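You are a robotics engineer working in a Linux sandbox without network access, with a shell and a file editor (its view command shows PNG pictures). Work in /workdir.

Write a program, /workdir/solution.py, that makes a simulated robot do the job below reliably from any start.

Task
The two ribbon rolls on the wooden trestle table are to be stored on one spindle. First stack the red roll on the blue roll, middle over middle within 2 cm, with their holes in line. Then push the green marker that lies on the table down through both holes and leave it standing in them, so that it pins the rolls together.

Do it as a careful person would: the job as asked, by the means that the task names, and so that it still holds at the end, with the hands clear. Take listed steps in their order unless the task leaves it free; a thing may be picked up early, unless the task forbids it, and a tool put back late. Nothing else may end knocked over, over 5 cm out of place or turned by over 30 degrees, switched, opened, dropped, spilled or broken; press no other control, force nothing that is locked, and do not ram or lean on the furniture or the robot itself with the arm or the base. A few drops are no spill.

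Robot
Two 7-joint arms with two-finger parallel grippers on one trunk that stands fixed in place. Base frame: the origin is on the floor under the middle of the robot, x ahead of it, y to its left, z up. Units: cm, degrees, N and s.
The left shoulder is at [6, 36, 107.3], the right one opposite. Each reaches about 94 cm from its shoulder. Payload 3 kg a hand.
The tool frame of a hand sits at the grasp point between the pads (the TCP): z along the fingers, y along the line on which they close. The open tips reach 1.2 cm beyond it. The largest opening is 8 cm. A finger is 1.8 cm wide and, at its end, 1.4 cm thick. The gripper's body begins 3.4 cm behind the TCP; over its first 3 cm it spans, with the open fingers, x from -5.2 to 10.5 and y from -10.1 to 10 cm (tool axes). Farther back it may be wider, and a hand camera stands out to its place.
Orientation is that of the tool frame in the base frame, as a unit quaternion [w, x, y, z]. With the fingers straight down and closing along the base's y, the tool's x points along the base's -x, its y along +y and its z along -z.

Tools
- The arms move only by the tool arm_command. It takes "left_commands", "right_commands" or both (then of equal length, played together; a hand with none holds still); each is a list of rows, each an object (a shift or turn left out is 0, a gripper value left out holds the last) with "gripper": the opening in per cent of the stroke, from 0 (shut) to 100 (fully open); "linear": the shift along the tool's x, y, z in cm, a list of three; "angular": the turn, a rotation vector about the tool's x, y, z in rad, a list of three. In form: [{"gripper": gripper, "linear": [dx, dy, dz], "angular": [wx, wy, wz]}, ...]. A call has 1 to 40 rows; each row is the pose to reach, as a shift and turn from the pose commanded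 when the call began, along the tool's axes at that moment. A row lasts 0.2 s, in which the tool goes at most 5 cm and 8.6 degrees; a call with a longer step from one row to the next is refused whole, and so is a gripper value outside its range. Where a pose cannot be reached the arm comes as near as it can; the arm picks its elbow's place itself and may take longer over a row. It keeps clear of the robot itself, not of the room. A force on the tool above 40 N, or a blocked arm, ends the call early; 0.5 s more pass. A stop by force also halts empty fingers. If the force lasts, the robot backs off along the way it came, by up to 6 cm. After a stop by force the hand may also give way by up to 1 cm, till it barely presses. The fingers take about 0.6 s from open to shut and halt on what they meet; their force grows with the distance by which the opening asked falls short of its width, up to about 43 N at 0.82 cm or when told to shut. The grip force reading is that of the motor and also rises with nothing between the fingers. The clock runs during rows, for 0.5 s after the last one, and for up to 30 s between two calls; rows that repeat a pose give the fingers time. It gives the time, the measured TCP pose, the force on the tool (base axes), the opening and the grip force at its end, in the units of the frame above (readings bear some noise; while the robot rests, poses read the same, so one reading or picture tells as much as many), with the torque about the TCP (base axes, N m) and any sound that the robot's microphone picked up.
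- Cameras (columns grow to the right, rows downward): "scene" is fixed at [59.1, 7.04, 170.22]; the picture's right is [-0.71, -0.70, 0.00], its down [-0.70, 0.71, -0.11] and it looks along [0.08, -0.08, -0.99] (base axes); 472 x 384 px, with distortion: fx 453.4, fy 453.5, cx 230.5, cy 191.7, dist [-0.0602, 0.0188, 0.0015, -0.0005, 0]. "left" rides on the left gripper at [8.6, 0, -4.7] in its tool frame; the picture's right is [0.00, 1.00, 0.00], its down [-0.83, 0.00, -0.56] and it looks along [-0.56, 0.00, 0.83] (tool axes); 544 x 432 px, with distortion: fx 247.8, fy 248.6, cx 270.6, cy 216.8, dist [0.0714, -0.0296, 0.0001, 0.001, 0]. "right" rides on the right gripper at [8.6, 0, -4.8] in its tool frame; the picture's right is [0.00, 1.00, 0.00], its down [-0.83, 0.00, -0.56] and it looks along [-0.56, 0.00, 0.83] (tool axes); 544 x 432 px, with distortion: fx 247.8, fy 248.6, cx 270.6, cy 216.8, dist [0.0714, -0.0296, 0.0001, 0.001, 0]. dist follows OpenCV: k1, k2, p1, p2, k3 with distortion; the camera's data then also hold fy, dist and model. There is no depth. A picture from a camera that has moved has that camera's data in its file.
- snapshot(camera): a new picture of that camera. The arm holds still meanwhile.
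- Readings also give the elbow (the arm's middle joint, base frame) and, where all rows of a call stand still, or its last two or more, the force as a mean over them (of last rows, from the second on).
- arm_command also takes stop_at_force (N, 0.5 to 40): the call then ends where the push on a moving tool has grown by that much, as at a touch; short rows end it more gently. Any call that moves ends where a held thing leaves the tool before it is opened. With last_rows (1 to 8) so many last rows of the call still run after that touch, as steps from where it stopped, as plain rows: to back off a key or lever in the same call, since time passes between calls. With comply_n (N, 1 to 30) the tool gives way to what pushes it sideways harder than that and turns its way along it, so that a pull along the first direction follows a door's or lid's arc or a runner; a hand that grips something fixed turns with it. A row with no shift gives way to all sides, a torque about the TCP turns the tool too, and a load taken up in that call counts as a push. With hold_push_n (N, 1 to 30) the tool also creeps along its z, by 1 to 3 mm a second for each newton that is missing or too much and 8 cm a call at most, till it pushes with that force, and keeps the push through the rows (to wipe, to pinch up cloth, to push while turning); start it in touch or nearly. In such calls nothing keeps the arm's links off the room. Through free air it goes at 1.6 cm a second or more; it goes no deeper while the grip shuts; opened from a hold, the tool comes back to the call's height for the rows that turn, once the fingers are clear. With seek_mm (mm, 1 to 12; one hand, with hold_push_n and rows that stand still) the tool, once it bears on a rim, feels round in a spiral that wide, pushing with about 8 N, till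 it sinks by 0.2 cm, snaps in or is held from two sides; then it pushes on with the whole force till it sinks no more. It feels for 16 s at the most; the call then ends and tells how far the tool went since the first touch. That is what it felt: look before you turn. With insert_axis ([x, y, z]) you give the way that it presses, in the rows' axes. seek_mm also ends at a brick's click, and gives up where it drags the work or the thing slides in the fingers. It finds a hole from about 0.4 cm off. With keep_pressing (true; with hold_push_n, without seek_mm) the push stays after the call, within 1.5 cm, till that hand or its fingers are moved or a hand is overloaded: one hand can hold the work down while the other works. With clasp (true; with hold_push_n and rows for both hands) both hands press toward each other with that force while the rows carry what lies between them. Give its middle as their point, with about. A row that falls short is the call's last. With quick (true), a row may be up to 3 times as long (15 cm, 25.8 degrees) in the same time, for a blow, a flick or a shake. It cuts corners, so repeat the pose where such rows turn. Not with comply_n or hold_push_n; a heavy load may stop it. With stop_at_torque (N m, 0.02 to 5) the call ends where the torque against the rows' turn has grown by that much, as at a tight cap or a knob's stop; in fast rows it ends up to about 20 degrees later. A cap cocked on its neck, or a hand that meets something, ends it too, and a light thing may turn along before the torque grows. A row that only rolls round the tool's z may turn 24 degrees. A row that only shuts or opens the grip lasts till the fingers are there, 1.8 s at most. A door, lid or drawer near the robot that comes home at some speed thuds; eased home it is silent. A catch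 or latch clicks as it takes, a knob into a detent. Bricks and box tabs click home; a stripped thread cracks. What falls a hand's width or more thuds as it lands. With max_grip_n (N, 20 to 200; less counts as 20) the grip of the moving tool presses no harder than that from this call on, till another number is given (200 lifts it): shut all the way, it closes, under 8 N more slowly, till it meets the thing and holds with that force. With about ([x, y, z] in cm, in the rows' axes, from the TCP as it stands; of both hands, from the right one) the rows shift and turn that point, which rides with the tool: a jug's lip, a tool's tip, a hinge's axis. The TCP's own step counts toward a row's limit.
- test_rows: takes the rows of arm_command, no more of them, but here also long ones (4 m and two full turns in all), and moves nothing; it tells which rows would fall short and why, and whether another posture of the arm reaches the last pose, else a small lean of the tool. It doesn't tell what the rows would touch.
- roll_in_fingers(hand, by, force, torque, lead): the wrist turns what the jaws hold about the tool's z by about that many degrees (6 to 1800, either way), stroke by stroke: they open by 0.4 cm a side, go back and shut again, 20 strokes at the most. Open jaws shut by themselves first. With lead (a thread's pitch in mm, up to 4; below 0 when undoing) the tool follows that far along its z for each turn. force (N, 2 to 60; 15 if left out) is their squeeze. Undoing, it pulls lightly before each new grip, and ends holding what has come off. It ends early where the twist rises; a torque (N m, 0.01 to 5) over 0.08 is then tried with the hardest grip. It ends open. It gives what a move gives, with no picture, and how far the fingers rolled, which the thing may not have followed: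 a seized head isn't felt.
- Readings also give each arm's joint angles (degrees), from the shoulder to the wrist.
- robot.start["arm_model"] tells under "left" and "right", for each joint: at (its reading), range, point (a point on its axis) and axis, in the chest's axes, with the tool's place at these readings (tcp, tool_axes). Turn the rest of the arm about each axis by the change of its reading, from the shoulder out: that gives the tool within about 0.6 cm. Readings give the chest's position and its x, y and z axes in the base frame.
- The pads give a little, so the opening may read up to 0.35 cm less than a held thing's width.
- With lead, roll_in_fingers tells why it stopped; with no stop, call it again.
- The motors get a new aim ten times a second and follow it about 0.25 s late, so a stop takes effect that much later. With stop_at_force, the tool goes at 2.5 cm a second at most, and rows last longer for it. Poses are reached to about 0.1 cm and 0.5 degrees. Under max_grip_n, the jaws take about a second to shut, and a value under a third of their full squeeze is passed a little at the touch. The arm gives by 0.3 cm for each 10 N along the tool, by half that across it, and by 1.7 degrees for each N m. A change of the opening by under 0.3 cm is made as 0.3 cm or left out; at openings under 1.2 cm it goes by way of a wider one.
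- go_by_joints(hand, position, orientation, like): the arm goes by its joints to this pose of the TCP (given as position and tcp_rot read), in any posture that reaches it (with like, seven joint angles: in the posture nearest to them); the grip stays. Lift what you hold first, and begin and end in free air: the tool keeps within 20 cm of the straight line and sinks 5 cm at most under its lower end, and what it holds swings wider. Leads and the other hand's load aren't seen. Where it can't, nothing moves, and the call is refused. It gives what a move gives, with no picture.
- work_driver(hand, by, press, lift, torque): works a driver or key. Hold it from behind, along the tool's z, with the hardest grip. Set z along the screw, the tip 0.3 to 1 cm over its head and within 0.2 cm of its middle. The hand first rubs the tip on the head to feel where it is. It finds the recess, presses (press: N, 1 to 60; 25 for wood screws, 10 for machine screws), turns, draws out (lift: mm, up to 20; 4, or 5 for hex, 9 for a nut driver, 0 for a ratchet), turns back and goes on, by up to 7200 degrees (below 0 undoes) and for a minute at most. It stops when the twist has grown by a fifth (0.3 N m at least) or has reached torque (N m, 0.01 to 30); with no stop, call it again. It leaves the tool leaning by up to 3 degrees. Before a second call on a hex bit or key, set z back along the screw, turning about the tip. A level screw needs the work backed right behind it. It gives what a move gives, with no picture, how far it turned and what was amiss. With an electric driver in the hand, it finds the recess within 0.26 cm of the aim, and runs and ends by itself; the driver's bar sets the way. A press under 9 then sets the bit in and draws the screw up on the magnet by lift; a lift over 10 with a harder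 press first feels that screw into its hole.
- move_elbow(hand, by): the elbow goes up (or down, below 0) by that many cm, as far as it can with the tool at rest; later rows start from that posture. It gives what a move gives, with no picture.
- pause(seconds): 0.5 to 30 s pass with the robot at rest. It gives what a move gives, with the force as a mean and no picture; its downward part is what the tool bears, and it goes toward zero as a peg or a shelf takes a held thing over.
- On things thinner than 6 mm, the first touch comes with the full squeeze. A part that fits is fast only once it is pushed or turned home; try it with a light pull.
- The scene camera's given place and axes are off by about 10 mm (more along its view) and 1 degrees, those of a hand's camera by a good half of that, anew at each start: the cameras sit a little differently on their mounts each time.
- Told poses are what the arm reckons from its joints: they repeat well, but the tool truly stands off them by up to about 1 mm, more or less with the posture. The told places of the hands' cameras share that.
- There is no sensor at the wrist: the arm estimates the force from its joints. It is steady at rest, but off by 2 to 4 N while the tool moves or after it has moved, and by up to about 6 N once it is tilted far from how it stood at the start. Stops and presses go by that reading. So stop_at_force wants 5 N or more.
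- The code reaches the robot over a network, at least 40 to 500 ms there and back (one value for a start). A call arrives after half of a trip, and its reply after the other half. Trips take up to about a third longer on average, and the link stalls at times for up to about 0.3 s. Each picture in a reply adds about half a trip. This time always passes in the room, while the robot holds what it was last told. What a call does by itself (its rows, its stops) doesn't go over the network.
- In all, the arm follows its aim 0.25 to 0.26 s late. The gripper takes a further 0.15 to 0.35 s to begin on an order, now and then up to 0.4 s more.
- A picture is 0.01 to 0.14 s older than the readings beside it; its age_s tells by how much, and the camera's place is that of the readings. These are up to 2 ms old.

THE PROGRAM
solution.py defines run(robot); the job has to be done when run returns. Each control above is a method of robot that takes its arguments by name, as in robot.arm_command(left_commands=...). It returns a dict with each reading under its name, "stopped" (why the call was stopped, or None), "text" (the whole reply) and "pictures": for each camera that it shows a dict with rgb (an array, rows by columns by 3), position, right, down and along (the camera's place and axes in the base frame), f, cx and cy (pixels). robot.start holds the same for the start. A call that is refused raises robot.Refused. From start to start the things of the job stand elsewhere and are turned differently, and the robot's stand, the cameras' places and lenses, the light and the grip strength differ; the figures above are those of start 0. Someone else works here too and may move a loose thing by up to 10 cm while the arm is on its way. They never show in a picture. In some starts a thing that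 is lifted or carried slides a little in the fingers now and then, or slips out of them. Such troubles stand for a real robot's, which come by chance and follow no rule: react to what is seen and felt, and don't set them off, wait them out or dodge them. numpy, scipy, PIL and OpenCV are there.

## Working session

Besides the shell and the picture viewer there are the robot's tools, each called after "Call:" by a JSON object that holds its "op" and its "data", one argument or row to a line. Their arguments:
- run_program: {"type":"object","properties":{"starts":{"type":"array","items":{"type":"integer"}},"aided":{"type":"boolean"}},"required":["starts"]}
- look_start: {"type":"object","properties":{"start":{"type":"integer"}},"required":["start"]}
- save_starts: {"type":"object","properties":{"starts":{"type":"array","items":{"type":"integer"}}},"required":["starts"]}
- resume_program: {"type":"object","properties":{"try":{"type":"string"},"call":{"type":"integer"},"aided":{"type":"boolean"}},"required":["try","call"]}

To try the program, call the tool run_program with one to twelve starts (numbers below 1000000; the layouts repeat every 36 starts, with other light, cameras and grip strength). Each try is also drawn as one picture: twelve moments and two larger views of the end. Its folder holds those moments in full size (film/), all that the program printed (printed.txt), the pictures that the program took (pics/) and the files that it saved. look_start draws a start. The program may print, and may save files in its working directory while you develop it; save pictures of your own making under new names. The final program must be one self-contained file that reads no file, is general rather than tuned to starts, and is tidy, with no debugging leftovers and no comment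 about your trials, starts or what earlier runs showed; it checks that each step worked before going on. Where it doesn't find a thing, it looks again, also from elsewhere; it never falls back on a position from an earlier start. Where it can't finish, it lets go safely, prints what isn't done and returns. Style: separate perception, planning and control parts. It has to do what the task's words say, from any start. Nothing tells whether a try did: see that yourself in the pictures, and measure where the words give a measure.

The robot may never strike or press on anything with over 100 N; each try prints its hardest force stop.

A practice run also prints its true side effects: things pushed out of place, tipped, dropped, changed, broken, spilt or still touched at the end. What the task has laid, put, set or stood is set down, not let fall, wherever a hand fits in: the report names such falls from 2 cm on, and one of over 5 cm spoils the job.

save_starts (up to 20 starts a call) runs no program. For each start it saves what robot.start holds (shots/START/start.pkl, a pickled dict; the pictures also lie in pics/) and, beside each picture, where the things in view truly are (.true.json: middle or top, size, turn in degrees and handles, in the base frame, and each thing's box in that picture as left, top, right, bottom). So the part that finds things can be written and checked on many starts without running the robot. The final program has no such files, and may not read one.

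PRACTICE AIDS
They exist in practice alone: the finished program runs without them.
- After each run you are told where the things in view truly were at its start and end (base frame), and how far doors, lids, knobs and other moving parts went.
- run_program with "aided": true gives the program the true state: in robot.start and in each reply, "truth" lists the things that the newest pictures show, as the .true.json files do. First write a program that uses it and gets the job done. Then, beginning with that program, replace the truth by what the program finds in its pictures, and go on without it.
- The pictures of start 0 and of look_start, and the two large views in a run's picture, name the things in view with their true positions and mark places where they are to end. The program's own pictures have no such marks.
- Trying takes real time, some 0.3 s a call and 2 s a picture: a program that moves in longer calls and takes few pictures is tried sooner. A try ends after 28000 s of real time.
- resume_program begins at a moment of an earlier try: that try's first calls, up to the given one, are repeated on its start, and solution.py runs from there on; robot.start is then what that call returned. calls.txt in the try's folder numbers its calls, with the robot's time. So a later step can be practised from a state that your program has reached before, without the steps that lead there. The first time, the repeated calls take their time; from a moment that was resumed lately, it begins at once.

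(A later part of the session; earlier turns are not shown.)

```bash
cd /workdir && ls . dev src && wc -l src/*.py && cat dev/build.sh && cat src/a_head.py src/b_view.py
```

```text
.:
dev
pics
runs
shots
solution.py
src
start0

dev:
build.sh
c.png
crops.py
ed.py
exp1.py
grid.py
inject.py
lg.sh
lib.py
logger.py
m.png
m0.png
m1.png
m2.png
mk_clouds.py
mont.py
reach.py
rs.py
show.py
src_bak_008
summ.py
t.png
t1.png
t_batch.py
t_crop.py
t_dbg.py
t_ekf.py
t_end.py
t_fit.py
t_fit2.py
t_ghost.py
t_ghost2.py
t_ik.py
t_map.py
t_mem.py
t_plan.py
t_prof.py
t_route.py
t_second.py
t_start.py
t_stereo.py
tile.py

src:
a_head.py
b_view.py
c_roll.py
d_marker.py
e_stereo.py
f_calib.py
f_world.py
g_arm.py
h_plan.py
i_control.py
  171 src/a_head.py
  130 src/b_view.py
  122 src/c_roll.py
  152 src/d_marker.py
   99 src/e_stereo.py
   62 src/f_calib.py
  126 src/f_world.py
  111 src/g_arm.py
  370 src/h_plan.py
  475 src/i_control.py
 1818 total
cd /workdir; case "$1" in final) cat src/*.py;; inject) cat src/*.py dev/logger.py dev/inject.py;; *) cat src/*.py dev/logger.py;; esac > solution.py; python3 -m pyflakes solution.py 2>/dev/null; python3 -c "import ast;ast.parse(open('solution.py').read())"
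"""Stack the red ribbon roll on the blue one and pin the two with the green marker.

The file has four parts: geometry, perception, planning and control.
Lengths are in cm and angles in radians, unless a name or comment says otherwise.
"""
from dataclasses import dataclass
from itertools import product

import cv2
import numpy as np
from scipy import ndimage
from scipy.optimize import least_squares
from scipy.spatial.transform import Rotation

HANDS = ("left", "right")
ROLLS = ("red", "blue")
UP = np.array([0.0, 0.0, 1.0])

# Nominal sizes of the things. The table's height is refined by sight and by touch.
TABLE_HEIGHT = 76.0
ROLL_RADIUS = 3.4
ROLL_HEIGHT = 2.4
HOLE_RADIUS = 1.39
MARKER_LENGTH = 13.8
MARKER_RADIUS = 0.71
MARKER_CONE = 1.95


# ======================================================================================
# Geometry
# ======================================================================================

def unit(vector):
    return vector / np.linalg.norm(vector, axis=-1, keepdims=True)


def turn(rotvec):
    return Rotation.from_rotvec(rotvec).as_matrix()


def cross_matrix(v):
    return np.array([[0.0, -v[2], v[1]], [v[2], 0.0, -v[0]], [-v[1], v[0], 0.0]])


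def heading(azimuth):
    return np.cos(azimuth) * np.array([1.0, 0.0, 0.0]) + np.sin(azimuth) * np.array([0.0, 1.0, 0.0])


def azimuth_of(vector):
    return float(np.arctan2(vector[1], vector[0]))


def angle_between(first, second):
    return float(np.arctan2(np.linalg.norm(np.cross(first, second)), first @ second))


def swing(source, target):
    """The smallest rotation that takes one direction into another."""
    return Rotation.align_vectors(target, source)[0].as_matrix()


def plane_axes(normal):
    """Two unit vectors at right angles to each other and to the normal."""
    first = unit(np.cross(np.eye(3)[np.argmin(np.abs(normal))], normal))
    return first, np.cross(normal, first)


def spokes(normal, count):
    first, second = plane_axes(normal)
    angles = np.linspace(0, 2 * np.pi, count, endpoint=False)[:, None]
    return np.cos(angles) * first + np.sin(angles) * second


@dataclass
class Pose:
    """A frame: its origin, and its axes as the columns of a matrix."""
    origin: np.ndarray
    axes: np.ndarray

    def shifted(self, by):
        return Pose(self.origin + by, self.axes)

    def to_base(self, points):
        return self.origin + points @ self.axes.T

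    def to_local(self, points):
        return (points - self.origin) @ self.axes


def tool_pose(reading, hand):
    w, x, y, z = reading[hand + "_tcp_rot"]
    return Pose(np.array(reading[hand + "_position"], float), Rotation.from_quat([x, y, z, w]).as_matrix())


def tool_axes(azimuth, tilt):
    """Tool axes with the hand's camera on the side of the azimuth and the fingers swung
    from straight down toward that side by the tilt; the jaws close horizontally."""
    ahead = heading(azimuth)
    x = np.cos(tilt) * ahead + np.sin(tilt) * UP
    z = np.sin(tilt) * ahead - np.cos(tilt) * UP
    return np.column_stack([x, np.cross(z, x), z])


@dataclass
class Thing:
    """Something round, by a point on its axis and the direction of that axis."""
    point: np.ndarray
    axis: np.ndarray

    def seen_from(self, pose):
        return type(self)(pose.to_local(self.point), self.axis @ pose.axes)

    def carried_by(self, pose):
        return type(self)(pose.to_base(self.point), pose.axes @ self.axis)

    def gripped_by(self, tool):
        """This thing in the tool frame, once the jaws have drawn it to their middle and into line."""
        local = self.seen_from(tool)
        along = local.point @ local.axis
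        axis = unit(local.axis * [1, 0, 1])
        return type(self)((local.point - along * local.axis) * [1, 0, 1] + along * axis, axis)

    def near(self, other, distance, degrees):
        return (np.linalg.norm(self.point - other.point) < distance
                and angle_between(self.axis, other.axis) < np.radians(degrees))

    def bring_along(self, pose, goal):
        """Where a frame that is fixed to this thing gets to when the thing goes to the goal."""
        rotation = swing(self.axis, goal.axis)
        return Pose(goal.point + rotation @ (pose.origin - self.point), rotation @ pose.axes)


class Roll(Thing):
    """A roll, by the middle of its upper face and that face's normal."""

    @property
    def leans(self):
        return angle_between(self.axis, UP) > np.radians(9)

    def distance(self, points):
        along = (points - self.point) @ self.axis
        radial = np.linalg.norm(points - self.point - along[..., None] * self.axis, axis=-1)
        beyond = np.abs(along + ROLL_HEIGHT / 2) - ROLL_HEIGHT / 2
        return np.hypot(np.maximum(radial - ROLL_RADIUS, 0), np.maximum(beyond, 0))

    def balls(self):
        radius = ROLL_HEIGHT / 2
        middles = self.point - radius * self.axis + (ROLL_RADIUS - radius) * spokes(self.axis, 8)
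        return np.column_stack([middles, np.full(len(middles), radius)])


class Marker(Thing):
    """The marker, by its middle and the direction toward its pointed end."""

    def end(self, sense):
        """The pointed end (sense 1) or the capped one (sense -1)."""
        return self.point + sense * MARKER_LENGTH / 2 * self.axis

    def nearest_to(self, place):
        return self.point + ((place - self.point) @ self.axis) * self.axis

    def distance(self, points):
        offset = points - self.point
        along = np.clip(offset @ self.axis, -MARKER_LENGTH / 2, MARKER_LENGTH / 2)
        return np.linalg.norm(offset - along[..., None] * self.axis, axis=-1) - MARKER_RADIUS

    def balls(self):
        middles = self.point + np.linspace(-1, 1, 9)[:, None] * (MARKER_LENGTH / 2 - MARKER_RADIUS) * self.axis
        return np.column_stack([middles, np.full(len(middles), MARKER_RADIUS)])


# ======================================================================================
# Perception
# ======================================================================================

class View:
    """One picture with its camera. `told` is the camera's pose as given, `pose` as corrected."""

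    def __init__(self, name, picture):
        self.name = name
        self.rgb = np.asarray(picture["rgb"], np.float32)
        self.focal = np.array([picture["f"], picture.get("fy", picture["f"])])
        self.centre = np.array([picture["cx"], picture["cy"]])
        self.distortion = np.array(picture.get("dist", np.zeros(5)), float)
        axes = np.column_stack([picture["right"], picture["down"], picture["along"]])
        self.told = Pose(np.array(picture["position"], float), Rotation.from_matrix(axes).as_matrix())
        self.pose = self.told

    def project(self, points):
        """Pixels of base-frame points; those outside the lens's field get negative ones."""
        local = self.pose.to_local(points)
        depth = np.maximum(local[..., 2], 1e-3)
        x, y = local[..., 0] / depth, local[..., 1] / depth
        r2 = np.minimum(x * x + y * y, 3.0)
        k1, k2, p1, p2, k3 = self.distortion
        radial = 1 + r2 * (k1 + r2 * (k2 + r2 * k3))
        bent = np.stack([x * radial + 2 * p1 * x * y + p2 * (r2 + 2 * x * x),
                         y * radial + p1 * (r2 + 2 * y * y) + 2 * p2 * x * y], axis=-1)
        return np.where((r2 < 3.0)[..., None], bent * self.focal + self.centre, -1e3)

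    def shows(self, pixels, border=2):
        height, width = self.rgb.shape[:2]
        u, v = pixels[..., 0], pixels[..., 1]
        return (u >= border) & (u < width - 1 - border) & (v >= border) & (v < height - 1 - border)

    def sample(self, pixels, image=None):
        """Values at a two-dimensional array of pixels."""
        return cv2.remap(self.rgb if image is None else image, pixels.astype(np.float32), None,
                         cv2.INTER_LINEAR, borderMode=cv2.BORDER_REPLICATE)

    def flatten(self, middle, half, step, normal=UP):
        """The picture laid onto a square in a plane: its points, colours and where it is seen."""
        first, second = plane_axes(normal)
        ticks = np.arange(-half, half + step / 2, step)
        points = middle + ticks[None, :, None] * first + ticks[:, None, None] * second
        pixels = self.project(points)
        return points, self.sample(pixels), self.shows(pixels)

    def is_close_to(self, point):
        return np.linalg.norm(point - self.pose.origin) < 34

    def pixel_size(self, point):
        return float(np.linalg.norm(point - self.pose.origin) / self.focal[0])


def tint(rgb, colour):
    """How purely each pixel has the named colour; wood, white and grey give zero or less."""
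    r, g, b = np.moveaxis(rgb, -1, 0)
    if colour == "red":
        return (r - g - 3 * np.maximum(g - b, 0)) / (r + 20) - 0.17
    if colour == "blue":
        return (b - 0.65 * r - 0.55 * g) / (b + 20)
    return (g - 0.75 * r - 0.35 * b) / (g + 20)


def find_patches(view, colour, middle, reach):
    """The larger patches of a colour that lie wholly in the picture, laid onto a level square round
    `middle`. Gives the points and the area of each."""
    step = 0.08 if reach < 23 else 0.15
    points, rgb, seen = view.flatten(middle, reach, step)
    coloured = (tint(cv2.GaussianBlur(rgb, (0, 0), 0.8), colour) > 0.0) & seen
    labels, _ = ndimage.label(ndimage.binary_closing(ndimage.binary_opening(coloured), iterations=int(0.25 / step)))
    areas = np.bincount(labels.ravel()) * step ** 2
    areas[0] = areas[labels[ndimage.binary_dilation(~seen, iterations=2)]] = 0
    return [(points[labels == label], areas[label]) for label in np.flatnonzero(areas > 6.0)]


def edge_field(rgb, faint):
    """For each pixel, the cosine and sine of twice the direction across the edge there, shrunk
    where the colour changes by less than `faint` from pixel to pixel."""
    gx, gy = (cv2.Sobel(rgb, cv2.CV_32F, *order) / 8 for order in ((1, 0), (0, 1)))
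    xx, yy, xy = (np.sum(product, axis=-1) for product in (gx * gx, gy * gy, gx * gy))
    return np.dstack([xx - yy, 2 * xy]) / (xx + yy + np.float32(faint) ** 2)[..., None]


def find_edges(view, points, across, reach, image=None, sign=0):
    """Search `reach` pixels to either side of each model point for the strongest edge.

    `across` points over the edge in space. With a sign, only a rise (1) or a fall (-1) of a
    one-channel image counts. Gives the edges' pixels, the search directions and the strengths.
    """
    pixels = view.project(points)
    directions = unit(view.project(points + 0.01 * across) - pixels + 1e-9)
    sideways = directions[:, ::-1] * [1, -1]
    offsets = np.arange(-reach - 2.0, reach + 2.25, 0.5)
    lines = pixels[:, None] + offsets[None, :, None] * directions[:, None]
    profile = sum(view.sample(lines + side * sideways[:, None], image) for side in (-1, 0, 1)) / 3
    slope = 2 * ndimage.gaussian_filter1d(profile, 1.4, axis=1, order=1)
    strength = (sign * slope if sign else np.linalg.norm(slope, axis=-1))
    best = 4 + np.argmax(strength[:, 4:-4], axis=1)
    rows = np.arange(len(points))
    before, peak, after = (strength[rows, best + k] for k in (-1, 0, 1))
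    is_peak = (peak >= before) & (peak >= after) & view.shows(pixels, 3)
    fraction = np.clip((before - after) / np.minimum(2 * (before - 2 * peak + after), -1e-6), -0.5, 0.5)
    found = pixels + (offsets[best] + 0.5 * fraction)[:, None] * directions
    return found, directions, np.where(is_peak, peak, 0.0)


def fit_outline(view, outline, guess, slack, reaches, image=None, sign=0, least=2.0):
    """Fit a model's edges to a picture.

    `outline(parameters)` gives the edge points and the directions across them; `slack` says how
    far each parameter may be from the guess. Gives the parameters and which points lie on an edge.
    """
    guess = np.asarray(guess, float)
    parameters = guess
    for reach in reaches:
        found, directions, strength = find_edges(view, *outline(parameters), reach, image, sign)
        weight = (strength > least).astype(float)

        def misses(trial):
            return np.sum((view.project(outline(trial)[0]) - found) * directions, axis=1)

        def residuals(trial):
            return np.concatenate([weight * misses(trial), 0.5 * (trial - guess) / slack])

        parameters = least_squares(residuals, parameters, loss="cauchy", f_scale=max(0.4, reach / 5),
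                                   max_nfev=12).x
    return parameters, (np.abs(misses(parameters)) < 1.0) & (weight > 0)
```

```bash
cd /workdir && cat src/i_control.py
```

```text
# ======================================================================================
# Control
# ======================================================================================

class Setback(Exception):
    """A step didn't work; the job goes on from what is known by then."""


class Mover:
    """Moves the hands, and keeps track of their readings and of what they hold."""
    GRIP_FORCE = 35
    TOUCH_FORCE = 6

    def __init__(self, robot, planner):
        self.robot, self.planner = robot, planner
        self.hand = None
        self.load = None
        self.note(robot.start)

    @property
    def pose(self):
        return tool_pose(self.reading, self.hand)

    @property
    def opening(self):
        return self.reading[self.hand + "_grip_width"]

    def note(self, reading):
        self.reading = reading
        for hand in HANDS:
            self.planner.postures[hand] = np.radians(reading[hand + "_joint angles"])

    def call(self, control, may_touch=False, **arguments):
        """Run one control of the robot. Gives whether a touch ended it; any other stop is a setback."""
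        try:
            self.note(control(**arguments))
        except self.robot.Refused as refusal:
            raise Setback(f"a move was refused: {refusal}") from refusal
        stopped = self.reading["stopped"]
        if self.load and ("held thing" in (stopped or "") or self.opening < LEAST_WIDTH[self.load.name]):
            name, self.load = self.load.name, None
            raise Setback(f"the {TITLES[name]} slipped out of the fingers")
        if stopped and not (may_touch and "as much as was asked" in stopped):
            raise Setback(f"a move {stopped}")
        return bool(stopped)

    def command(self, rows, **arguments):
        return self.call(self.robot.arm_command, **{self.hand + "_commands": rows}, **arguments)

    def rows_to(self, goal, shares):
        shift = self.pose.to_local(goal.origin)
        twist = Rotation.from_matrix(self.pose.axes.T @ goal.axes).as_rotvec()
        return [{"linear": (share * shift).tolist(), "angular": (share * twist).tolist()} for share in shares]

    def glide(self, goal, tolerance=0.15):
        """Go to the goal in a straight line, easing in and out."""
        for _ in range(2):
            distance = np.linalg.norm(goal.origin - self.pose.origin)
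            angle = Rotation.from_matrix(self.pose.axes.T @ goal.axes).magnitude()
            count = min(int(max(distance / 1.8, angle / 0.07)) + 2, 40)
            self.command(self.rows_to(goal, (1 - np.cos(np.linspace(0, np.pi, count + 1)[1:])) / 2))
            if np.linalg.norm(goal.origin - self.pose.origin) < tolerance:
                return
        if np.linalg.norm(goal.origin - self.pose.origin) > tolerance + 0.4:
            self.planner.blocked.append(goal)
            raise Setback("the hand fell short of a pose")

    def rise(self, by):
        self.glide(self.pose.shifted(by * UP), tolerance=1.5)

    def lower(self, goal, beyond=0.0, early=0.5):
        """Go down to the goal and `beyond` it, slowly at the end, until something is touched. Gives the
        height of the touch over the goal, or None. A touch more than `early` too high is tried twice."""
        end = goal.shifted(-beyond * UP)
        for force in (self.TOUCH_FORCE, self.TOUCH_FORCE + 3):
            way = max(self.pose.origin[2] - end.origin[2], 0.1)
            slow = min(beyond + 0.6, way)
            marks = np.concatenate([np.linspace(0, way - slow, min(int((way - slow) / 0.35) + 2, 26))[1:],
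                                    np.linspace(way - slow, way, min(int(slow / 0.12) + 2, 16))[1:]])
            if not self.command(self.rows_to(end, marks / way), may_touch=True, stop_at_force=force):
                return None
            height = self.pose.origin[2] - goal.origin[2]
            if height < early:
                break
        return height

    def set_opening(self, width):
        for _ in range(3):
            if abs(self.opening - width) > 0.4:
                self.command([{"gripper": 100 * width / FULL_OPENING}] * 3)

    def shut(self):
        self.command([{"gripper": 0}], max_grip_n=self.GRIP_FORCE)
        for _ in range(4):
            before = self.opening
            self.command([{"gripper": 0}])
            if abs(self.opening - before) < 0.05:
                return

    def let_go(self):
        name, self.load = self.load.name, None
        self.set_opening(OPENING[name])

    def extra_balls(self, hand):
        """The balls of a hand's fingers and of what they hold."""
        if self.load and hand == self.hand:
            return self.load.balls()
        return finger_balls(self.reading[hand + "_grip_width"])

    def travel(self, option):
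        """Bring a hand through free air to where its work begins, with the other hand parked."""
        self.park(other_hand(option.hand))
        self.hand = option.hand
        self.follow_route(option.hand, option.approach)

    def park(self, hand):
        if np.abs(self.planner.postures[hand] - self.planner.parking[hand]).max() > 0.1:
            self.follow_route(hand, self.planner.parking[hand])

    def follow_route(self, hand, posture):
        route = self.planner.route(hand, posture, self.extra_balls(hand), self.planner.postures[other_hand(hand)])
        if route is None:
            self.planner.blocked.append(self.planner.arms[hand].pose(posture))
            raise Setback("there is no clear way to the next pose")
        for waypoint in route:
            pose = self.planner.arms[hand].pose(waypoint)
            x, y, z, w = Rotation.from_matrix(pose.axes).as_quat()
            self.call(self.robot.go_by_joints, hand=hand, position=pose.origin.tolist(),
                      orientation=[w, x, y, z], like=np.degrees(waypoint).tolist())


TITLES = {"red": "red roll", "blue": "blue roll", "marker": "marker"}
LEAST_WIDTH = {"red": 5.0, "marker": 0.7}
MOST_WIDTH = {"red": 7.1, "marker": 2.0}


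class Job:
    """Works toward the goal step by step, and after any setback from what it then finds."""
    MOST_STEPS = 24
    MOST_VAIN_SEARCHES = 2
    WELL_STACKED = 0.6
    # How much farther from the camera than measured the marker's end is supposed to be, try by try.
    END_GUESSES = (0.0, 0.8, -0.8, 1.6, -1.6)

    def __init__(self, robot):
        self.robot = robot
        self.world = World()
        self.planner = Planner(robot.start, self.world)
        self.mover = Mover(robot, self.planner)
        self.surveyors = set()
        self.vain_searches = 0
        scene = self.world.view(robot.start, "scene").pose
        self.middle = scene.to_base(UP * (self.world.table - scene.origin[2]) / scene.axes[2, 2])

    @property
    def stacked(self):
        return self.world.stack_offset() < self.WELL_STACKED

    def run(self):
        self.search_start_pictures()
        for _ in range(self.MOST_STEPS):
            try:
                self.step()
            except Setback as setback:
                print(f"Setback: {setback}.")
                self.get_clear()
            if self.world.is_pinned() or self.vain_searches >= self.MOST_VAIN_SEARCHES:
                break
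        self.finish()

    def step(self):
        load = self.mover.load
        missing = [name for name in World.NAMES if name not in self.world.things and not (load and load.name == name)]
        if not self.surveyors:
            self.survey()
        elif missing and (missing[0] != "marker" or self.stacked):
            self.search(missing[0])
        elif load is None:
            self.fetch("marker" if self.stacked else "red")
        else:
            wanted = load.name == "red" or self.stacked and load.misses < len(self.END_GUESSES)
            options = self.planner.goal_options(self.mover.hand, load) if wanted else []
            option = self.planner.cheapest(options, load.balls())
            if option is None:
                self.lay_down()
            elif load.name == "red":
                self.stack(option)
            else:
                self.pin(option)

    def get_clear(self):
        """After a setback, lift the hand off the table and open it if it holds nothing."""
        mover = self.mover
        if mover.hand is None:
            return
        try:
            height = mover.pose.origin[2] - self.world.table
            clear = 15.0 if mover.load and mover.load.name == "marker" else 9.0
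            if height < clear:
                mover.rise(clear - height)
            if mover.load is None:
                mover.set_opening(FULL_OPENING)
        except Setback as setback:
            print(f"Setback: {setback}.")

    def finish(self):
        try:
            if self.mover.load:
                self.lay_down()
            for hand in HANDS:
                self.mover.park(hand)
        except Setback as setback:
            print(f"Setback: {setback}.")
        if self.world.is_pinned():
            print("Done: the red roll lies on the blue one, and the marker stands in both holes.")
        elif self.stacked:
            print("Not done: the rolls are stacked, but the marker doesn't stand in them.")
        else:
            print("Not done: the rolls are not stacked, and the marker doesn't pin them.")

    # ---- Looking

    def picture(self, camera=None):
        camera = camera or self.mover.hand
        return self.world.view(self.robot.snapshot(camera=camera), camera)

    def search_start_pictures(self):
        scene = self.world.view(self.robot.start, "scene")
        for name in World.NAMES:
            self.world.sight(scene, name, self.middle, 50)
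        for hand in HANDS:
            self.world.sight_known(self.world.view(self.robot.start, hand))

    def survey(self, hands=HANDS):
        """Take pictures from high above the things: they give the surroundings and what was hidden."""
        world, mover, middle = self.world, self.mover, self.middle
        points = np.array([thing.point for thing in world.things.values()] or [middle])
        favourite = self.planner.nearest_hand(world.things["red"].point if "red" in world.things else middle)
        plan = self.planner.plan_overview(hands, favourite, (points.min(axis=0) + points.max(axis=0)) / 2)
        if plan is None:
            self.surveyors.update(hands)
            raise Setback("the hand doesn't get above the table")
        first, poses = plan
        mover.travel(first)
        mover.set_opening(1.5)
        views = []
        for pose in poses:
            if views:
                mover.glide(pose, tolerance=4.0)
            views.append(self.picture())
            world.sight_known(views[-1])
            for name in set(World.NAMES) - set(world.things):
                world.sight(views[-1], name, middle, 45)
        world.add_survey(views)
        self.surveyors.add(first.hand)
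        mover.set_opening(FULL_OPENING)

    def look_at(self, point, hands=HANDS, unlike=None):
        """Bring the camera of an empty hand near a point and take a picture, if a hand gets there."""
        option = self.planner.plan_look(hands, point, unlike)
        if option is None:
            return None
        self.mover.travel(option)
        return self.picture()

    def search(self, name):
        """Look for a thing whose place isn't known, ever more thoroughly."""
        if any(self.world.sight(view, name, around, reach) for view, around, reach in self.views_for_search()):
            return
        self.survey()
        if name not in self.world.things:
            self.vain_searches += 1
            raise Setback(f"the {TITLES[name]} is nowhere to be seen")

    def views_for_search(self):
        """Pictures, each with the place and the reach to search: from here, from above with the arms out
        of the way, and from two sides of the other things, which may hide or prop the lost one."""
        mover = self.mover
        if mover.hand:
            yield self.picture(), mover.pose.origin, 30
        yield self.picture("scene"), self.middle, 50
        if mover.load:
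            self.lay_down()
        for hand in HANDS:
            mover.park(hand)
        for camera in ("scene", *HANDS):
            yield self.picture(camera), self.middle, 50
        for thing, _ in product(list(self.world.things.values()), range(2)):
            view = self.look_at(thing.point, unlike=mover.pose.axes if mover.hand else None)
            if view is not None:
                self.world.sight_known(view)
                yield view, thing.point, 14

    def confirm(self, view, name, planned):
        """Where a thing is now, provided that this is close to where the plan has it."""
        thing = self.world.sight(view, name) or self.world.sight(view, name, reach=14)
        if thing is None:
            self.world.place(name, None)
        if thing is None or not thing.near(planned, 1.6, 12):
            raise Setback(f"the {TITLES[name]} is not where it was")
        return thing

    def calibrate(self, grasp):
        """Look at a roll with the hand turned away from how it will grasp, if its camera needs that."""
        rolls = [self.world.things[colour].point for colour in ROLLS]
        nearest = rolls[0] if self.stacked else min(rolls, key=lambda point: self.planner.range_to(grasp.hand, point))
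        view = self.look_at(nearest, (grasp.hand,), grasp.pose.axes)
        if view is not None:
            self.world.sight_known(view)

    def see_load(self, view):
        """Measure with the hand's own camera how the load lies in the fingers. Gives whether it was seen.
        That camera tells that the marker has moved, but not whether it slid or swung."""
        load, tool = self.mover.load, self.mover.pose
        last = load.thing.carried_by(tool)
        if load.name == "red":
            thing = find_held_roll(view, tool, last)
        else:
            thing = find_held_marker(view, tool, last, load.sense)
            if thing is None or np.linalg.norm(thing.end(load.sense) - last.end(load.sense)) > 0.3:
                load.sure = False
        if thing is not None:
            load.thing = thing.seen_from(tool)
        return thing is not None

    def see_marker_from_side(self, own_view):
        """Measure with the free hand's camera how the marker lies in the fingers."""
        mover, load = self.mover, self.mover.load
        option = self.planner.plan_side_look(mover.hand, mover.pose)
        if option is None:
            return
        mover.follow_route(option.hand, option.approach)
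        marker = find_marker_from_side(self.picture(option.hand), mover.pose, load.thing.carried_by(mover.pose),
                                       load.sense, own_view.pose.origin)
        if marker is not None:
            load.thing, load.sure = marker.seen_from(mover.pose), True

    def aim(self, view, goal, planned):
        """The tool pose that brings the load, as it now lies in the fingers, to the goal."""
        mover, load = self.mover, self.mover.load
        self.see_load(view)
        if not load.sure:
            self.see_marker_from_side(view)
        pose = load.thing.carried_by(mover.pose).bring_along(mover.pose, goal)
        if abs(pose.origin[2] - planned.origin[2]) > 0.8 or angle_between(pose.axes[2], planned.axes[2]) > 0.07:
            raise Setback(f"the {TITLES[load.name]} has shifted in the fingers")
        return pose

    # ---- Handling

    def fetch(self, name):
        """Go to a thing, look at it twice on the way down, take it and lift it."""
        world, mover = self.world, self.mover
        planned = world.things[name]
        grasp = self.planner.plan_grasp(name, mover.hand)
        if grasp is None:
            self.confirm(self.look_at(planned.point) or self.picture("scene"), name, planned)
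            raise Setback(f"no grasp of the {TITLES[name]} is in reach and clear")
        if grasp.hand not in self.surveyors:
            self.survey((grasp.hand,))
            return
        if not world.calibration.is_sure_of(grasp.hand):
            self.calibrate(grasp)
        mover.travel(grasp)
        mover.set_opening(OPENING[name])
        thing = self.confirm(self.picture(), name, planned)
        mover.glide(planned.bring_along(grasp.pose, thing).shifted(3.2 * UP))
        thing = self.confirm(self.picture(), name, planned)
        pose = planned.bring_along(grasp.pose, thing)
        touch = mover.lower(pose, beyond=0.6 if name == "marker" else 0.0, early=0.6)
        if touch is not None and touch > 0.6:
            self.planner.blocked.append(pose)
            raise Setback(f"the hand met something on its way down to the {TITLES[name]}")
        if touch is not None:
            if name == "marker":
                world.calibration.add_touch(mover.pose.origin[2] - tip_depth(mover.pose.axes, OPENING[name]))
            mover.glide(mover.pose.shifted(0.1 * UP))
        mover.shut()
        if not LEAST_WIDTH[name] < mover.opening < MOST_WIDTH[name]:
            mover.set_opening(OPENING[name])
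            raise Setback(f"the fingers didn't close on the {TITLES[name]}")
        mover.load = Load(name, thing.gripped_by(mover.pose), mover.pose.axes[2])
        if not self.see_load(self.picture()):
            mover.let_go()
            raise Setback(f"the {TITLES[name]} doesn't lie well in the fingers")
        mover.load.sure = True
        world.place(name, None)
        mover.rise(CARRY_HEIGHT)

    def stack(self, option):
        """Set the held red roll on the blue one, and look whether they lie in line."""
        world, mover = self.world, self.mover
        planned = world.things["blue"]
        mover.travel(option)
        view = self.picture()
        blue = self.confirm(view, "blue", planned)
        goal = Roll(blue.point + ROLL_HEIGHT * UP, UP)
        mover.glide(self.aim(view, goal, option.pose).shifted(1.2 * UP))
        pose = self.aim(self.picture(), goal, option.pose)
        if np.linalg.norm((pose.origin - mover.pose.origin)[:2]) > 0.15:
            mover.glide(pose.shifted(1.0 * UP))
        touch = mover.lower(pose, beyond=0.7)
        if touch is None or touch > 0.7:
            if touch is not None:
                self.planner.blocked.append(pose)
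            raise Setback("the red roll didn't come to rest on the blue one")
        mover.let_go()
        world.place("red", goal)
        mover.rise(7.0)
        if world.sight_stack(self.look_at(goal.point, (mover.hand,)) or self.picture(), reach=12) is None:
            world.place("red", None)
        if not self.stacked:
            raise Setback("the red roll doesn't lie in line on the blue one")

    def aim_at_holes(self, stack, planned):
        """Look at the stack and the held marker. Gives the tool pose at which the marker stands in the holes."""
        world, view = self.world, self.picture()
        if world.sight_stack(view) is None and view.shows(view.project(stack.point), border=40):
            world.place("red", None)
        if not self.stacked or not world.things["red"].near(stack, 1.6, 12):
            raise Setback("the stack is not where it was")
        return self.aim(view, Marker(world.hole() + MARKER_LENGTH / 2 * UP, -self.mover.load.sense * UP), planned)

    def note_miss(self):
        """The marker has met the rim. Suppose that it has swung along the camera's line of sight."""
        load = self.mover.load
        load.sure, load.misses = False, load.misses + 1
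        if load.misses < len(self.END_GUESSES):
            end = load.thing.end(load.sense)
            end = end + np.diff(self.END_GUESSES)[load.misses - 1] * unit(end - CAMERA_PLACE)
            load.thing = marker_through(end, load.thing.nearest_to(np.zeros(3)), load.sense)

    def pin(self, option):
        """Push the held marker down through both holes to the table, leave it and look whether it stands."""
        world, mover = self.world, self.mover
        stack, above = world.things["red"], (2 * ROLL_HEIGHT + 1.2) * UP
        mover.travel(option)
        mover.glide(self.aim_at_holes(stack, option.pose).shifted(above))
        pose = self.aim_at_holes(stack, option.pose)
        if np.linalg.norm((pose.origin - mover.pose.origin)[:2]) > 0.15:
            mover.glide(pose.shifted(above))
        touch = mover.lower(pose, beyond=1.0, early=1.0)
        if touch is not None and touch > 1.4:
            mover.glide(pose.shifted(above))
            self.note_miss()
            raise Setback("the marker didn't go down through both holes")
        mover.let_go()
        mover.glide(path_to_pin(mover.pose)[-1], tolerance=1.5)
        view = self.picture()
        world.sight_stack(view)
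        world.sight(view, "marker", stack.point, 14)
        if not world.is_pinned():
            raise Setback("the marker isn't seen standing in the holes")

    def lay_down(self):
        """Lay the load on a free place of the table, from where it can be taken anew."""
        mover = self.mover
        load = mover.load
        option = self.planner.cheapest(self.planner.stopover_options(mover.hand, load), load.balls())
        if option is None:
            raise Setback(f"there is no free place for the {TITLES[load.name]}")
        mover.travel(option)
        touch = mover.lower(option.pose, beyond=1.0, early=1.0)
        if touch is not None and touch > 1.5:
            self.planner.blocked.append(option.pose)
            raise Setback(f"the {TITLES[load.name]} met something on its way down")
        laid = load.thing.carried_by(option.pose)
        mover.let_go()
        self.world.place(load.name, laid)
        mover.rise(10.0)
        self.confirm(self.picture(), load.name, laid)


def run(robot):
    Job(robot).run()
```

```bash
cd /workdir && cat src/h_plan.py
```

```text
AZIMUTHS = np.radians(np.arange(0, 360, 15))
OPENING = {"red": FULL_OPENING, "marker": 4.6}
OPEN_FINGERS = finger_balls(FULL_OPENING)
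MARKER_TILT = np.radians(33)
CARRY_HEIGHT = 4.2


@dataclass
class Option:
    """A pose to work at, the posture from which to go there in a straight line, and their cost."""
    hand: str
    pose: Pose
    approach: np.ndarray
    cost: float


@dataclass
class Load:
    """A thing in the hand: its name, its pose in the tool frame, the direction of that frame that
    pointed up when it was taken, whether that pose has been measured in full, and how often it has
    missed its goal."""
    name: str
    thing: Thing
    up: np.ndarray
    sure: bool = True
    misses: int = 0

    @property
    def sense(self):
        """Which end of the marker sticks out on the camera's side."""
        return 1 if self.thing.axis[0] > 0 else -1

    def balls(self):
        """The balls of the thing and of the fingers that hold it and then let go of it."""
        return np.vstack([finger_balls(OPENING[self.name]), self.thing.balls()])


def other_hand(hand):
    return HANDS[1 - HANDS.index(hand)]


def stack_poses(poses):
    return np.array([pose.origin for pose in poses]), np.array([pose.axes for pose in poses])


def roll_grasps(roll):
    """Ways to take a roll across its outside, as (cost, poses). Tilted fingers reach farther,
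    and farther still if they take the roll high and short of its middle."""
    lying = swing(UP, roll.axis)
    for cost, degrees, depth, short in ((0.0, 30, 0.4, 0.15), (0.3, 18, 0.55, 0.1), (0.8, 0, 0.7, 0.0),
                                        (0.6, 40, 0.4, 0.2), (2.0, 42, 0.2, 0.65)):
        poses = [Pose(roll.point - lying @ (depth * UP + short * heading(azimuth)),
                      lying @ tool_axes(azimuth, np.radians(degrees))) for azimuth in AZIMUTHS]
        yield cost, [pose for pose in poses if abs(pose.axes[2, 1]) < 0.14]


def marker_grasps(marker, table, for_pinning):
    """Ways to take the lying marker, as (cost, poses). For pinning, the fingers slant toward the end that
    goes into the holes: the hand then slants as well when the marker is upright, and its camera sees
    that end. Jaws that come down askew reach farther, and turn the marker into line as they shut.
    A marker that leans on something is taken at its foot."""
    if abs(marker.axis[2]) > 0.05:
        ways = [] if for_pinning else [(0.0, np.sign(marker.axis[2]), 4.6, MARKER_TILT)]
    elif for_pinning:
        ways = [(0.0, 1, 1.6, MARKER_TILT), (1.5, 1, 3.8, MARKER_TILT),
                (1.5, -1, 1.6, MARKER_TILT), (2.2, -1, 3.6, MARKER_TILT)]
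    else:
        ways = [(0.3 * abs(back) + 0.5 * (tilt != MARKER_TILT), sense, back, tilt) for sense in (1, -1)
                for back in (0.0, 3.8, -3.8, 5.2) for tilt in (MARKER_TILT, 0.0)]
    for cost, sense, back, tilt in ways:
        place = marker.point - sense * back * marker.axis
        place[2] = table + tip_depth(tool_axes(0, tilt), 0) + 0.1
        for extra, skews in ((0.0, [0]), (3.0, [-20, 20]), (6.0, [-38, 38])):
            yield cost + extra, [Pose(place, tool_axes(azimuth_of(sense * marker.axis) + skew, tilt))
                                 for skew in np.radians(skews)]


def poses_that_put(point, up, goal):
    """Tool poses, all round the vertical, that bring a point of the tool frame to the goal with a
    direction of that frame pointing up."""
    level = swing(tool_axes(0, 0) @ up, UP) @ tool_axes(0, 0)
    return [Pose(goal - axes @ point, axes) for axes in (turn(azimuth * UP) @ level for azimuth in AZIMUTHS)]


def poses_that_look(point, distance, tilt, slant):
    """Tool poses, all round the vertical and with that tilt, whose camera is at a distance from the
    point and sees it at that slant from straight down."""
    poses = []
    for azimuth in AZIMUTHS:
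        axes = tool_axes(azimuth, tilt)
        eye = point - distance * (np.sin(slant) * heading(azimuth) - np.cos(slant) * UP)
        poses.append(Pose(eye - axes @ CAMERA_PLACE, axes))
    return poses


def level_heading(pose):
    """The level direction in which the fingers slant or, if they don't, that of the hand's camera."""
    ahead = unit(np.cross(UP, pose.axes[:, 1]))
    return -ahead if ahead @ pose.axes[:, 2] < -0.6 else ahead


def no_path(pose):
    return [pose]


def path_to_grasp(pose):
    return [pose.shifted(10 * UP)]


def path_to_lay(pose):
    return [pose.shifted(CARRY_HEIGHT * UP)]


def path_to_stack(pose):
    """First to where the camera sees the blue roll beside the held one, then over it; last the way out."""
    above = pose.shifted((CARRY_HEIGHT - ROLL_HEIGHT) * UP)
    return [above.shifted(-7 * level_heading(pose)), above, pose.shifted(7 * UP)]


def path_to_pin(pose):
    """First to where the camera sees the whole hole, then over it; last the way out."""
    above = pose.shifted((2 * ROLL_HEIGHT + 1.5) * UP)
    return [above.shifted(2 * UP - 5 * level_heading(pose)), above, pose.shifted(-9 * pose.axes[:, 2])]


class Planner:
    """Chooses hands, poses, postures and routes that are in reach and keep clear of everything."""

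    def __init__(self, start, world):
        self.arms = {hand: Arm(start, hand) for hand in HANDS}
        self.world = world
        self.postures = {}
        self.blocked = []
        self.parking = {hand: self.parking_posture(hand) for hand in HANDS}

    def parking_posture(self, hand):
        arm = self.arms[hand]
        origin = arm.shoulder + [39, 0, 5]
        return arm.inverse(origin[None], tool_axes(np.pi, 0)[None], arm.seeds(origin[None])[2])[0][0]

    def range_to(self, hand, points):
        return np.linalg.norm((points - self.arms[hand].shoulder)[..., :2], axis=-1)

    def nearest_hand(self, point):
        return min(HANDS, key=lambda hand: self.range_to(hand, point))

    # ---- Judging poses

    def gaps(self, hand, postures, extra, skip, other_posture):
        """For each posture, the distance of each ball to the table, and the least distances to the things
        of the job that are not in `skip` and to all else. `extra` are the balls of fingers and load."""
        middles, radii = self.arms[hand].balls(postures, np.vstack([extra, HAND_BALLS]))
        to_table = middles[..., 2] - self.world.table - radii
        to_things = self.world.distance_to_things(middles, skip) - radii
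        theirs, their_radii = self.arms[other_hand(hand)].balls(other_posture[None], WHOLE_HAND)
        to_rest = (np.linalg.norm(middles[:, :, None] - theirs[0], axis=-1) - their_radii).min(axis=2)
        to_rest = np.minimum(to_rest, self.world.surroundings.distance(middles))
        return to_table, to_things.min(axis=1), (to_rest - radii).min(axis=1)

    def strain(self, hand, postures, extra, skip, other_posture):
        """The cost of standing in these postures; infinite if something is too close."""
        to_table, to_things, to_rest = self.gaps(hand, postures, extra, skip, other_posture)
        margin = np.degrees(self.arms[hand].margin(postures))
        degrees = np.degrees(postures)
        cost = (0.5 * np.maximum(4.0 - to_rest, 0) ** 2 + 1.5 * np.maximum(1.8 - to_things, 0) ** 2
                + (np.maximum(22 - margin, 0) / 10) ** 2 + (np.maximum(48 - degrees[:, 3], 0) / 9) ** 2
                + (degrees[:, 2] / 50) ** 2 + (degrees[:, 4] / 100) ** 2)
        allowed = (to_table[:, len(extra):].min(axis=1) > 0.25) & (to_things > 0.3) & (to_rest > 0.3) & (margin > 4)
        return np.where(allowed, cost, np.inf)

    def misgiving(self, hand, pose):
        """An added cost for reaching over a thing from behind, and for poses like those at which
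        the hand was stopped."""
        inward = -pose.axes[:, 2] @ heading(azimuth_of(pose.origin - self.arms[hand].shoulder))
        alike = [other for other in self.blocked if np.linalg.norm(pose.origin - other.origin) < 2.5
                 and np.trace(pose.axes.T @ other.axes) > 1 + 2 * np.cos(0.45)]
        return 2.0 * max(inward, 0) + 12.0 * len(alike)

    def options(self, hand, poses, path, extra, skip=(), other_stays=False):
        """The poses that this hand can work at, the cheapest first. `path(pose)` gives the further poses
        of that work, which must be reached from the same posture; the approach is the first of them.
        The other hand is taken to be parked, unless it stays where it is."""
        arm = self.arms[hand]
        scene = extra, skip, (self.postures if other_stays else self.parking)[other_hand(hand)]
        poses = [pose for pose in poses if arm.may_reach(pose)]
        if not poses:
            return []
        seeds = arm.seeds(np.array([pose.origin for pose in poses]))
        poses = poses * len(seeds)
        postures, reached = arm.inverse(*stack_poses(poses), seeds.reshape(-1, 7))
        costs = np.where(reached, self.strain(hand, postures, *scene), np.inf)
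        kept = np.flatnonzero(np.isfinite(costs))
        if not len(kept):
            return []
        poses, postures, costs = [poses[k] for k in kept], postures[kept], costs[kept]
        approaches = []
        for stage in zip(*map(path, poses)):
            further, reached = arm.inverse(*stack_poses(stage), postures, stay=True)
            reached &= np.abs(further - postures).max(axis=1) < 0.9
            costs = np.where(reached, np.maximum(costs, self.strain(hand, further, *scene)), np.inf)
            approaches.append(further)
        found = [Option(hand, pose, approach, cost + max(self.misgiving(hand, one) for one in [pose, path(pose)[0]]))
                 for pose, approach, cost in zip(poses, approaches[0], costs) if np.isfinite(cost)]
        return sorted(found, key=lambda option: option.cost)

    @staticmethod
    def effort(first, second):
        return 0.5 * float(np.linalg.norm(first - second))

    def cheapest(self, options, extra, other_stays=False):
        """The cheapest of the options to which there is a clear way, or None."""
        others = self.postures if other_stays else self.parking
        ranked = sorted(options, key=lambda one: one.cost + self.effort(self.postures[one.hand], one.approach))
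        return next((one for one in ranked[:12]
                     if self.route(one.hand, one.approach, extra, others[other_hand(one.hand)]) is not None), None)

    # ---- Poses to look from

    def plan_overview(self, hands, favourite, middle):
        """A zigzag of poses high over a place, from which a hand's camera looks down on the table.
        Gives the way to its first pose and the poses, or None."""
        found = []
        for hand, shift in product(hands, (0, 1, 2, 4, 6)):
            distance = np.clip(self.range_to(hand, middle) - 6, 62, 80)
            pivot = np.append(self.arms[hand].shoulder[:2], self.world.table + 36)
            azimuths = azimuth_of(middle - pivot) + np.sign(pivot[1]) * 5.5 * (shift - np.arange(-4, 5)) / distance
            poses = [Pose(pivot + (distance + 2.75 * (-1) ** k) * heading(azimuth), tool_axes(azimuth, np.radians(42)))
                     for k, azimuth in enumerate(azimuths)]
            ends = [poses[0], poses[-1]]
            for option in self.options(hand, poses[4:5], lambda pose: ends, OPEN_FINGERS)[:1]:
                found.append((option.cost + shift + 2.5 * (hand != favourite), option, poses))
        return min(found, key=lambda entry: entry[0])[1:] if found else None

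    def plan_look(self, hands, point, unlike=None):
        """A pose whose camera looks at the point from the side and above; with `unlike`, one whose
        axes are turned far from those."""
        poses = [pose for angles in np.radians([(0, -38), (48, 36)]) for pose in poses_that_look(point, 23, *angles)]
        options = [one for hand in hands for one in self.options(hand, poses, no_path, OPEN_FINGERS)]
        if unlike is not None:
            for option in options:
                option.cost += 4 * (1 + option.pose.axes[:, 1] @ unlike[:, 1])
        return self.cheapest(options, OPEN_FINGERS)

    def plan_side_look(self, holder, tool):
        """A pose of the free hand whose camera sees from the side what the other hand holds."""
        def frontal(pose):
            return float(level_heading(pose) @ level_heading(tool))

        poses = [pose for distance in (32, 42, 54) for pose in poses_that_look(tool.origin, distance, *np.radians([-12, -52]))
                 if -0.05 < frontal(pose) < 0.8]
        options = self.options(other_hand(holder), poses, no_path, OPEN_FINGERS, other_stays=True)
        for option in options:
            option.cost += 3 * frontal(option.pose) + 0.08 * np.linalg.norm(option.pose.origin - tool.origin)
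        return self.cheapest(options, OPEN_FINGERS, other_stays=True)

    # ---- Poses to work at

    def plan_grasp(self, name, active):
        """The best grasp from which the thing gets to its goal or, failing that, to a handier place."""
        thing = self.world.things[name]
        for direct in (True, False):
            ways = marker_grasps(thing, self.world.table, direct) if name == "marker" else roll_grasps(thing)
            best, least = None, np.inf
            for cost, poses in sorted(ways, key=lambda way: way[0]):
                poses = [pose for pose in poses if self.has_room_to_turn(name, pose)]
                for hand in HANDS if cost < least else ():
                    grasps = self.options(hand, poses, path_to_grasp, finger_balls(OPENING[name]), (name,))[:24]
                    if not grasps:
                        continue
                    load = Load(name, thing.gripped_by(poses[0]), poses[0].axes[2])
                    for put in (self.goal_options if direct else self.stopover_options)(hand, load)[:24]:
                        for grasp in grasps:
                            total = (cost + grasp.cost + put.cost + self.effort(grasp.approach, put.approach)
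                                     + 0.5 * self.effort(self.postures[hand], grasp.approach) + (hand != active))
                            if total < least:
                                best, least = grasp, total
            if best is not None:
                return best
        return None

    def has_room_to_turn(self, name, grasp):
        """Whether a thing stays off the others while the shutting jaws turn it into line."""
        before = self.world.things[name]
        after = before.gripped_by(grasp).carried_by(grasp)
        swept = np.linspace(before.balls(), after.balls(), 6)
        gaps = (self.world.distance_to_things(swept[..., :3], (name,)) - swept[..., 3]).min(axis=1)
        return before.near(after, 1.0, 3) or gaps.min() >= min(gaps[0], 1.0)

    def goal_options(self, hand, load):
        """Poses that set the held roll on the blue one, or the held marker into the holes. It costs
        more to come from over the table's edge."""
        world = self.world
        if load.name == "red":
            poses = poses_that_put(load.thing.point, load.thing.axis, world.things["blue"].point + ROLL_HEIGHT * UP)
            path, skip = path_to_stack, ROLLS
        else:
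            poses = poses_that_put(load.thing.end(load.sense), -load.sense * load.thing.axis, world.hole())
            path, skip = path_to_pin, World.NAMES
        options = self.options(hand, poses, path, load.balls(), skip)
        for option in options:
            option.cost += 0.1 * max(7 - world.surroundings.distance_to_edge(path(option.pose)[0].origin), 0) ** 2
        return sorted(options, key=lambda option: option.cost)

    def stopover_options(self, hand, load):
        """Poses that lay the load on a free place in easy reach of the hand that is nearest its goal."""
        world = self.world
        taker = self.nearest_hand(world.things["blue"].point) if "blue" in world.things else hand
        if load.name == "red":
            up, height = load.thing.axis, ROLL_HEIGHT
        else:
            up, height = unit(load.up - (load.up @ load.thing.axis) * load.thing.axis), MARKER_RADIUS
        for place in self.free_places(hand, taker, load.name):
            poses = poses_that_put(load.thing.point, up, place + height * UP)
            options = self.options(hand, poses, path_to_lay, load.balls(), (load.name,))
            if load.name == "marker":
                outward = heading(azimuth_of(place - self.arms[taker].shoulder))
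                for option in options:
                    option.cost += 1.5 * (1 - outward @ option.pose.axes @ load.thing.axis)
            if options:
                return sorted(options, key=lambda option: option.cost)
        return []

    def free_places(self, giver, taker, name):
        """Up to three places for a thing, well inside the table's edge and handy for both hands."""
        world = self.world
        places = world.surroundings.places(6.0 if name == "red" else 9.0)
        room = np.minimum(world.surroundings.distance(places + 2 * UP), world.distance_to_things(places + UP, (name,)))
        lying = name in world.things
        here = world.things[name].point if lying else self.arms[giver].pose(self.postures[giver]).origin
        ways = np.linalg.norm((places - here)[:, :2], axis=1)
        costs = 0.03 * ways + 0.1 * np.maximum(13 - room, 0) ** 2 + np.where(lying & (ways < 6), np.inf, 0)
        for hand in (giver, taker):
            costs += 0.03 * np.maximum(np.abs(self.range_to(hand, places) - 68) - 7, 0) ** 2
        for _ in range(3):
            if np.isfinite(costs).any():
                place = places[np.argmin(costs)]
                costs[np.linalg.norm(places - place, axis=1) < 6] = np.inf
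                yield place

    # ---- Ways through free air

    def route(self, hand, goal, extra, other_posture):
        """Postures that lead to the goal with the tool on a straight line, raised as far as is needed.
        The way keeps ample distance from everything or, failing that, a small one."""
        for distances in ((2.5, 1.5, 3.0), (1.0, 0.7, 1.0)):
            for way in self.straight_ways(hand, goal):
                dense = np.vstack([np.linspace(a, b, 16) for a, b in zip(way, way[1:])])
                to_table, to_things, to_rest = self.gaps(hand, dense, extra, (), other_posture)
                if all(gap.min() > min(wanted, gap[0] - 0.3, gap[-1] - 0.3)
                       for gap, wanted in zip((to_table.min(axis=1), to_things, to_rest), distances)):
                    return way[1:]
        return None

    def straight_ways(self, hand, goal):
        """Rows of postures from the present one to the goal, with the tool ever higher in between."""
        arm, start = self.arms[hand], self.postures[hand]
        ends = np.array([start, goal])
        origins, axes = arm.forward(ends)[:2]
        for lift in (0, 2, 5, 10, 16, 24):
            raised, reached = arm.inverse(origins + lift * UP, axes, ends, stay=True) if lift else (ends, [True])
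            legs = 1 + int(max(np.abs(raised[1] - raised[0]).max(), np.linalg.norm(origins[1] - origins[0]) / 16))
            shares = np.linspace(0, 1, legs + 1)[:, None]
            way = raised[0] + shares * (raised[1] - raised[0])
            if legs > 1:
                line = origins[0] + shares * (origins[1] - origins[0]) + lift * UP
                way[1:-1] = arm.inverse(line[1:-1], axes[:1], way[1:-1], stay=True, lever=0.0)[0]
            if all(reached):
                yield np.vstack([start, way, goal]) if lift else way
```

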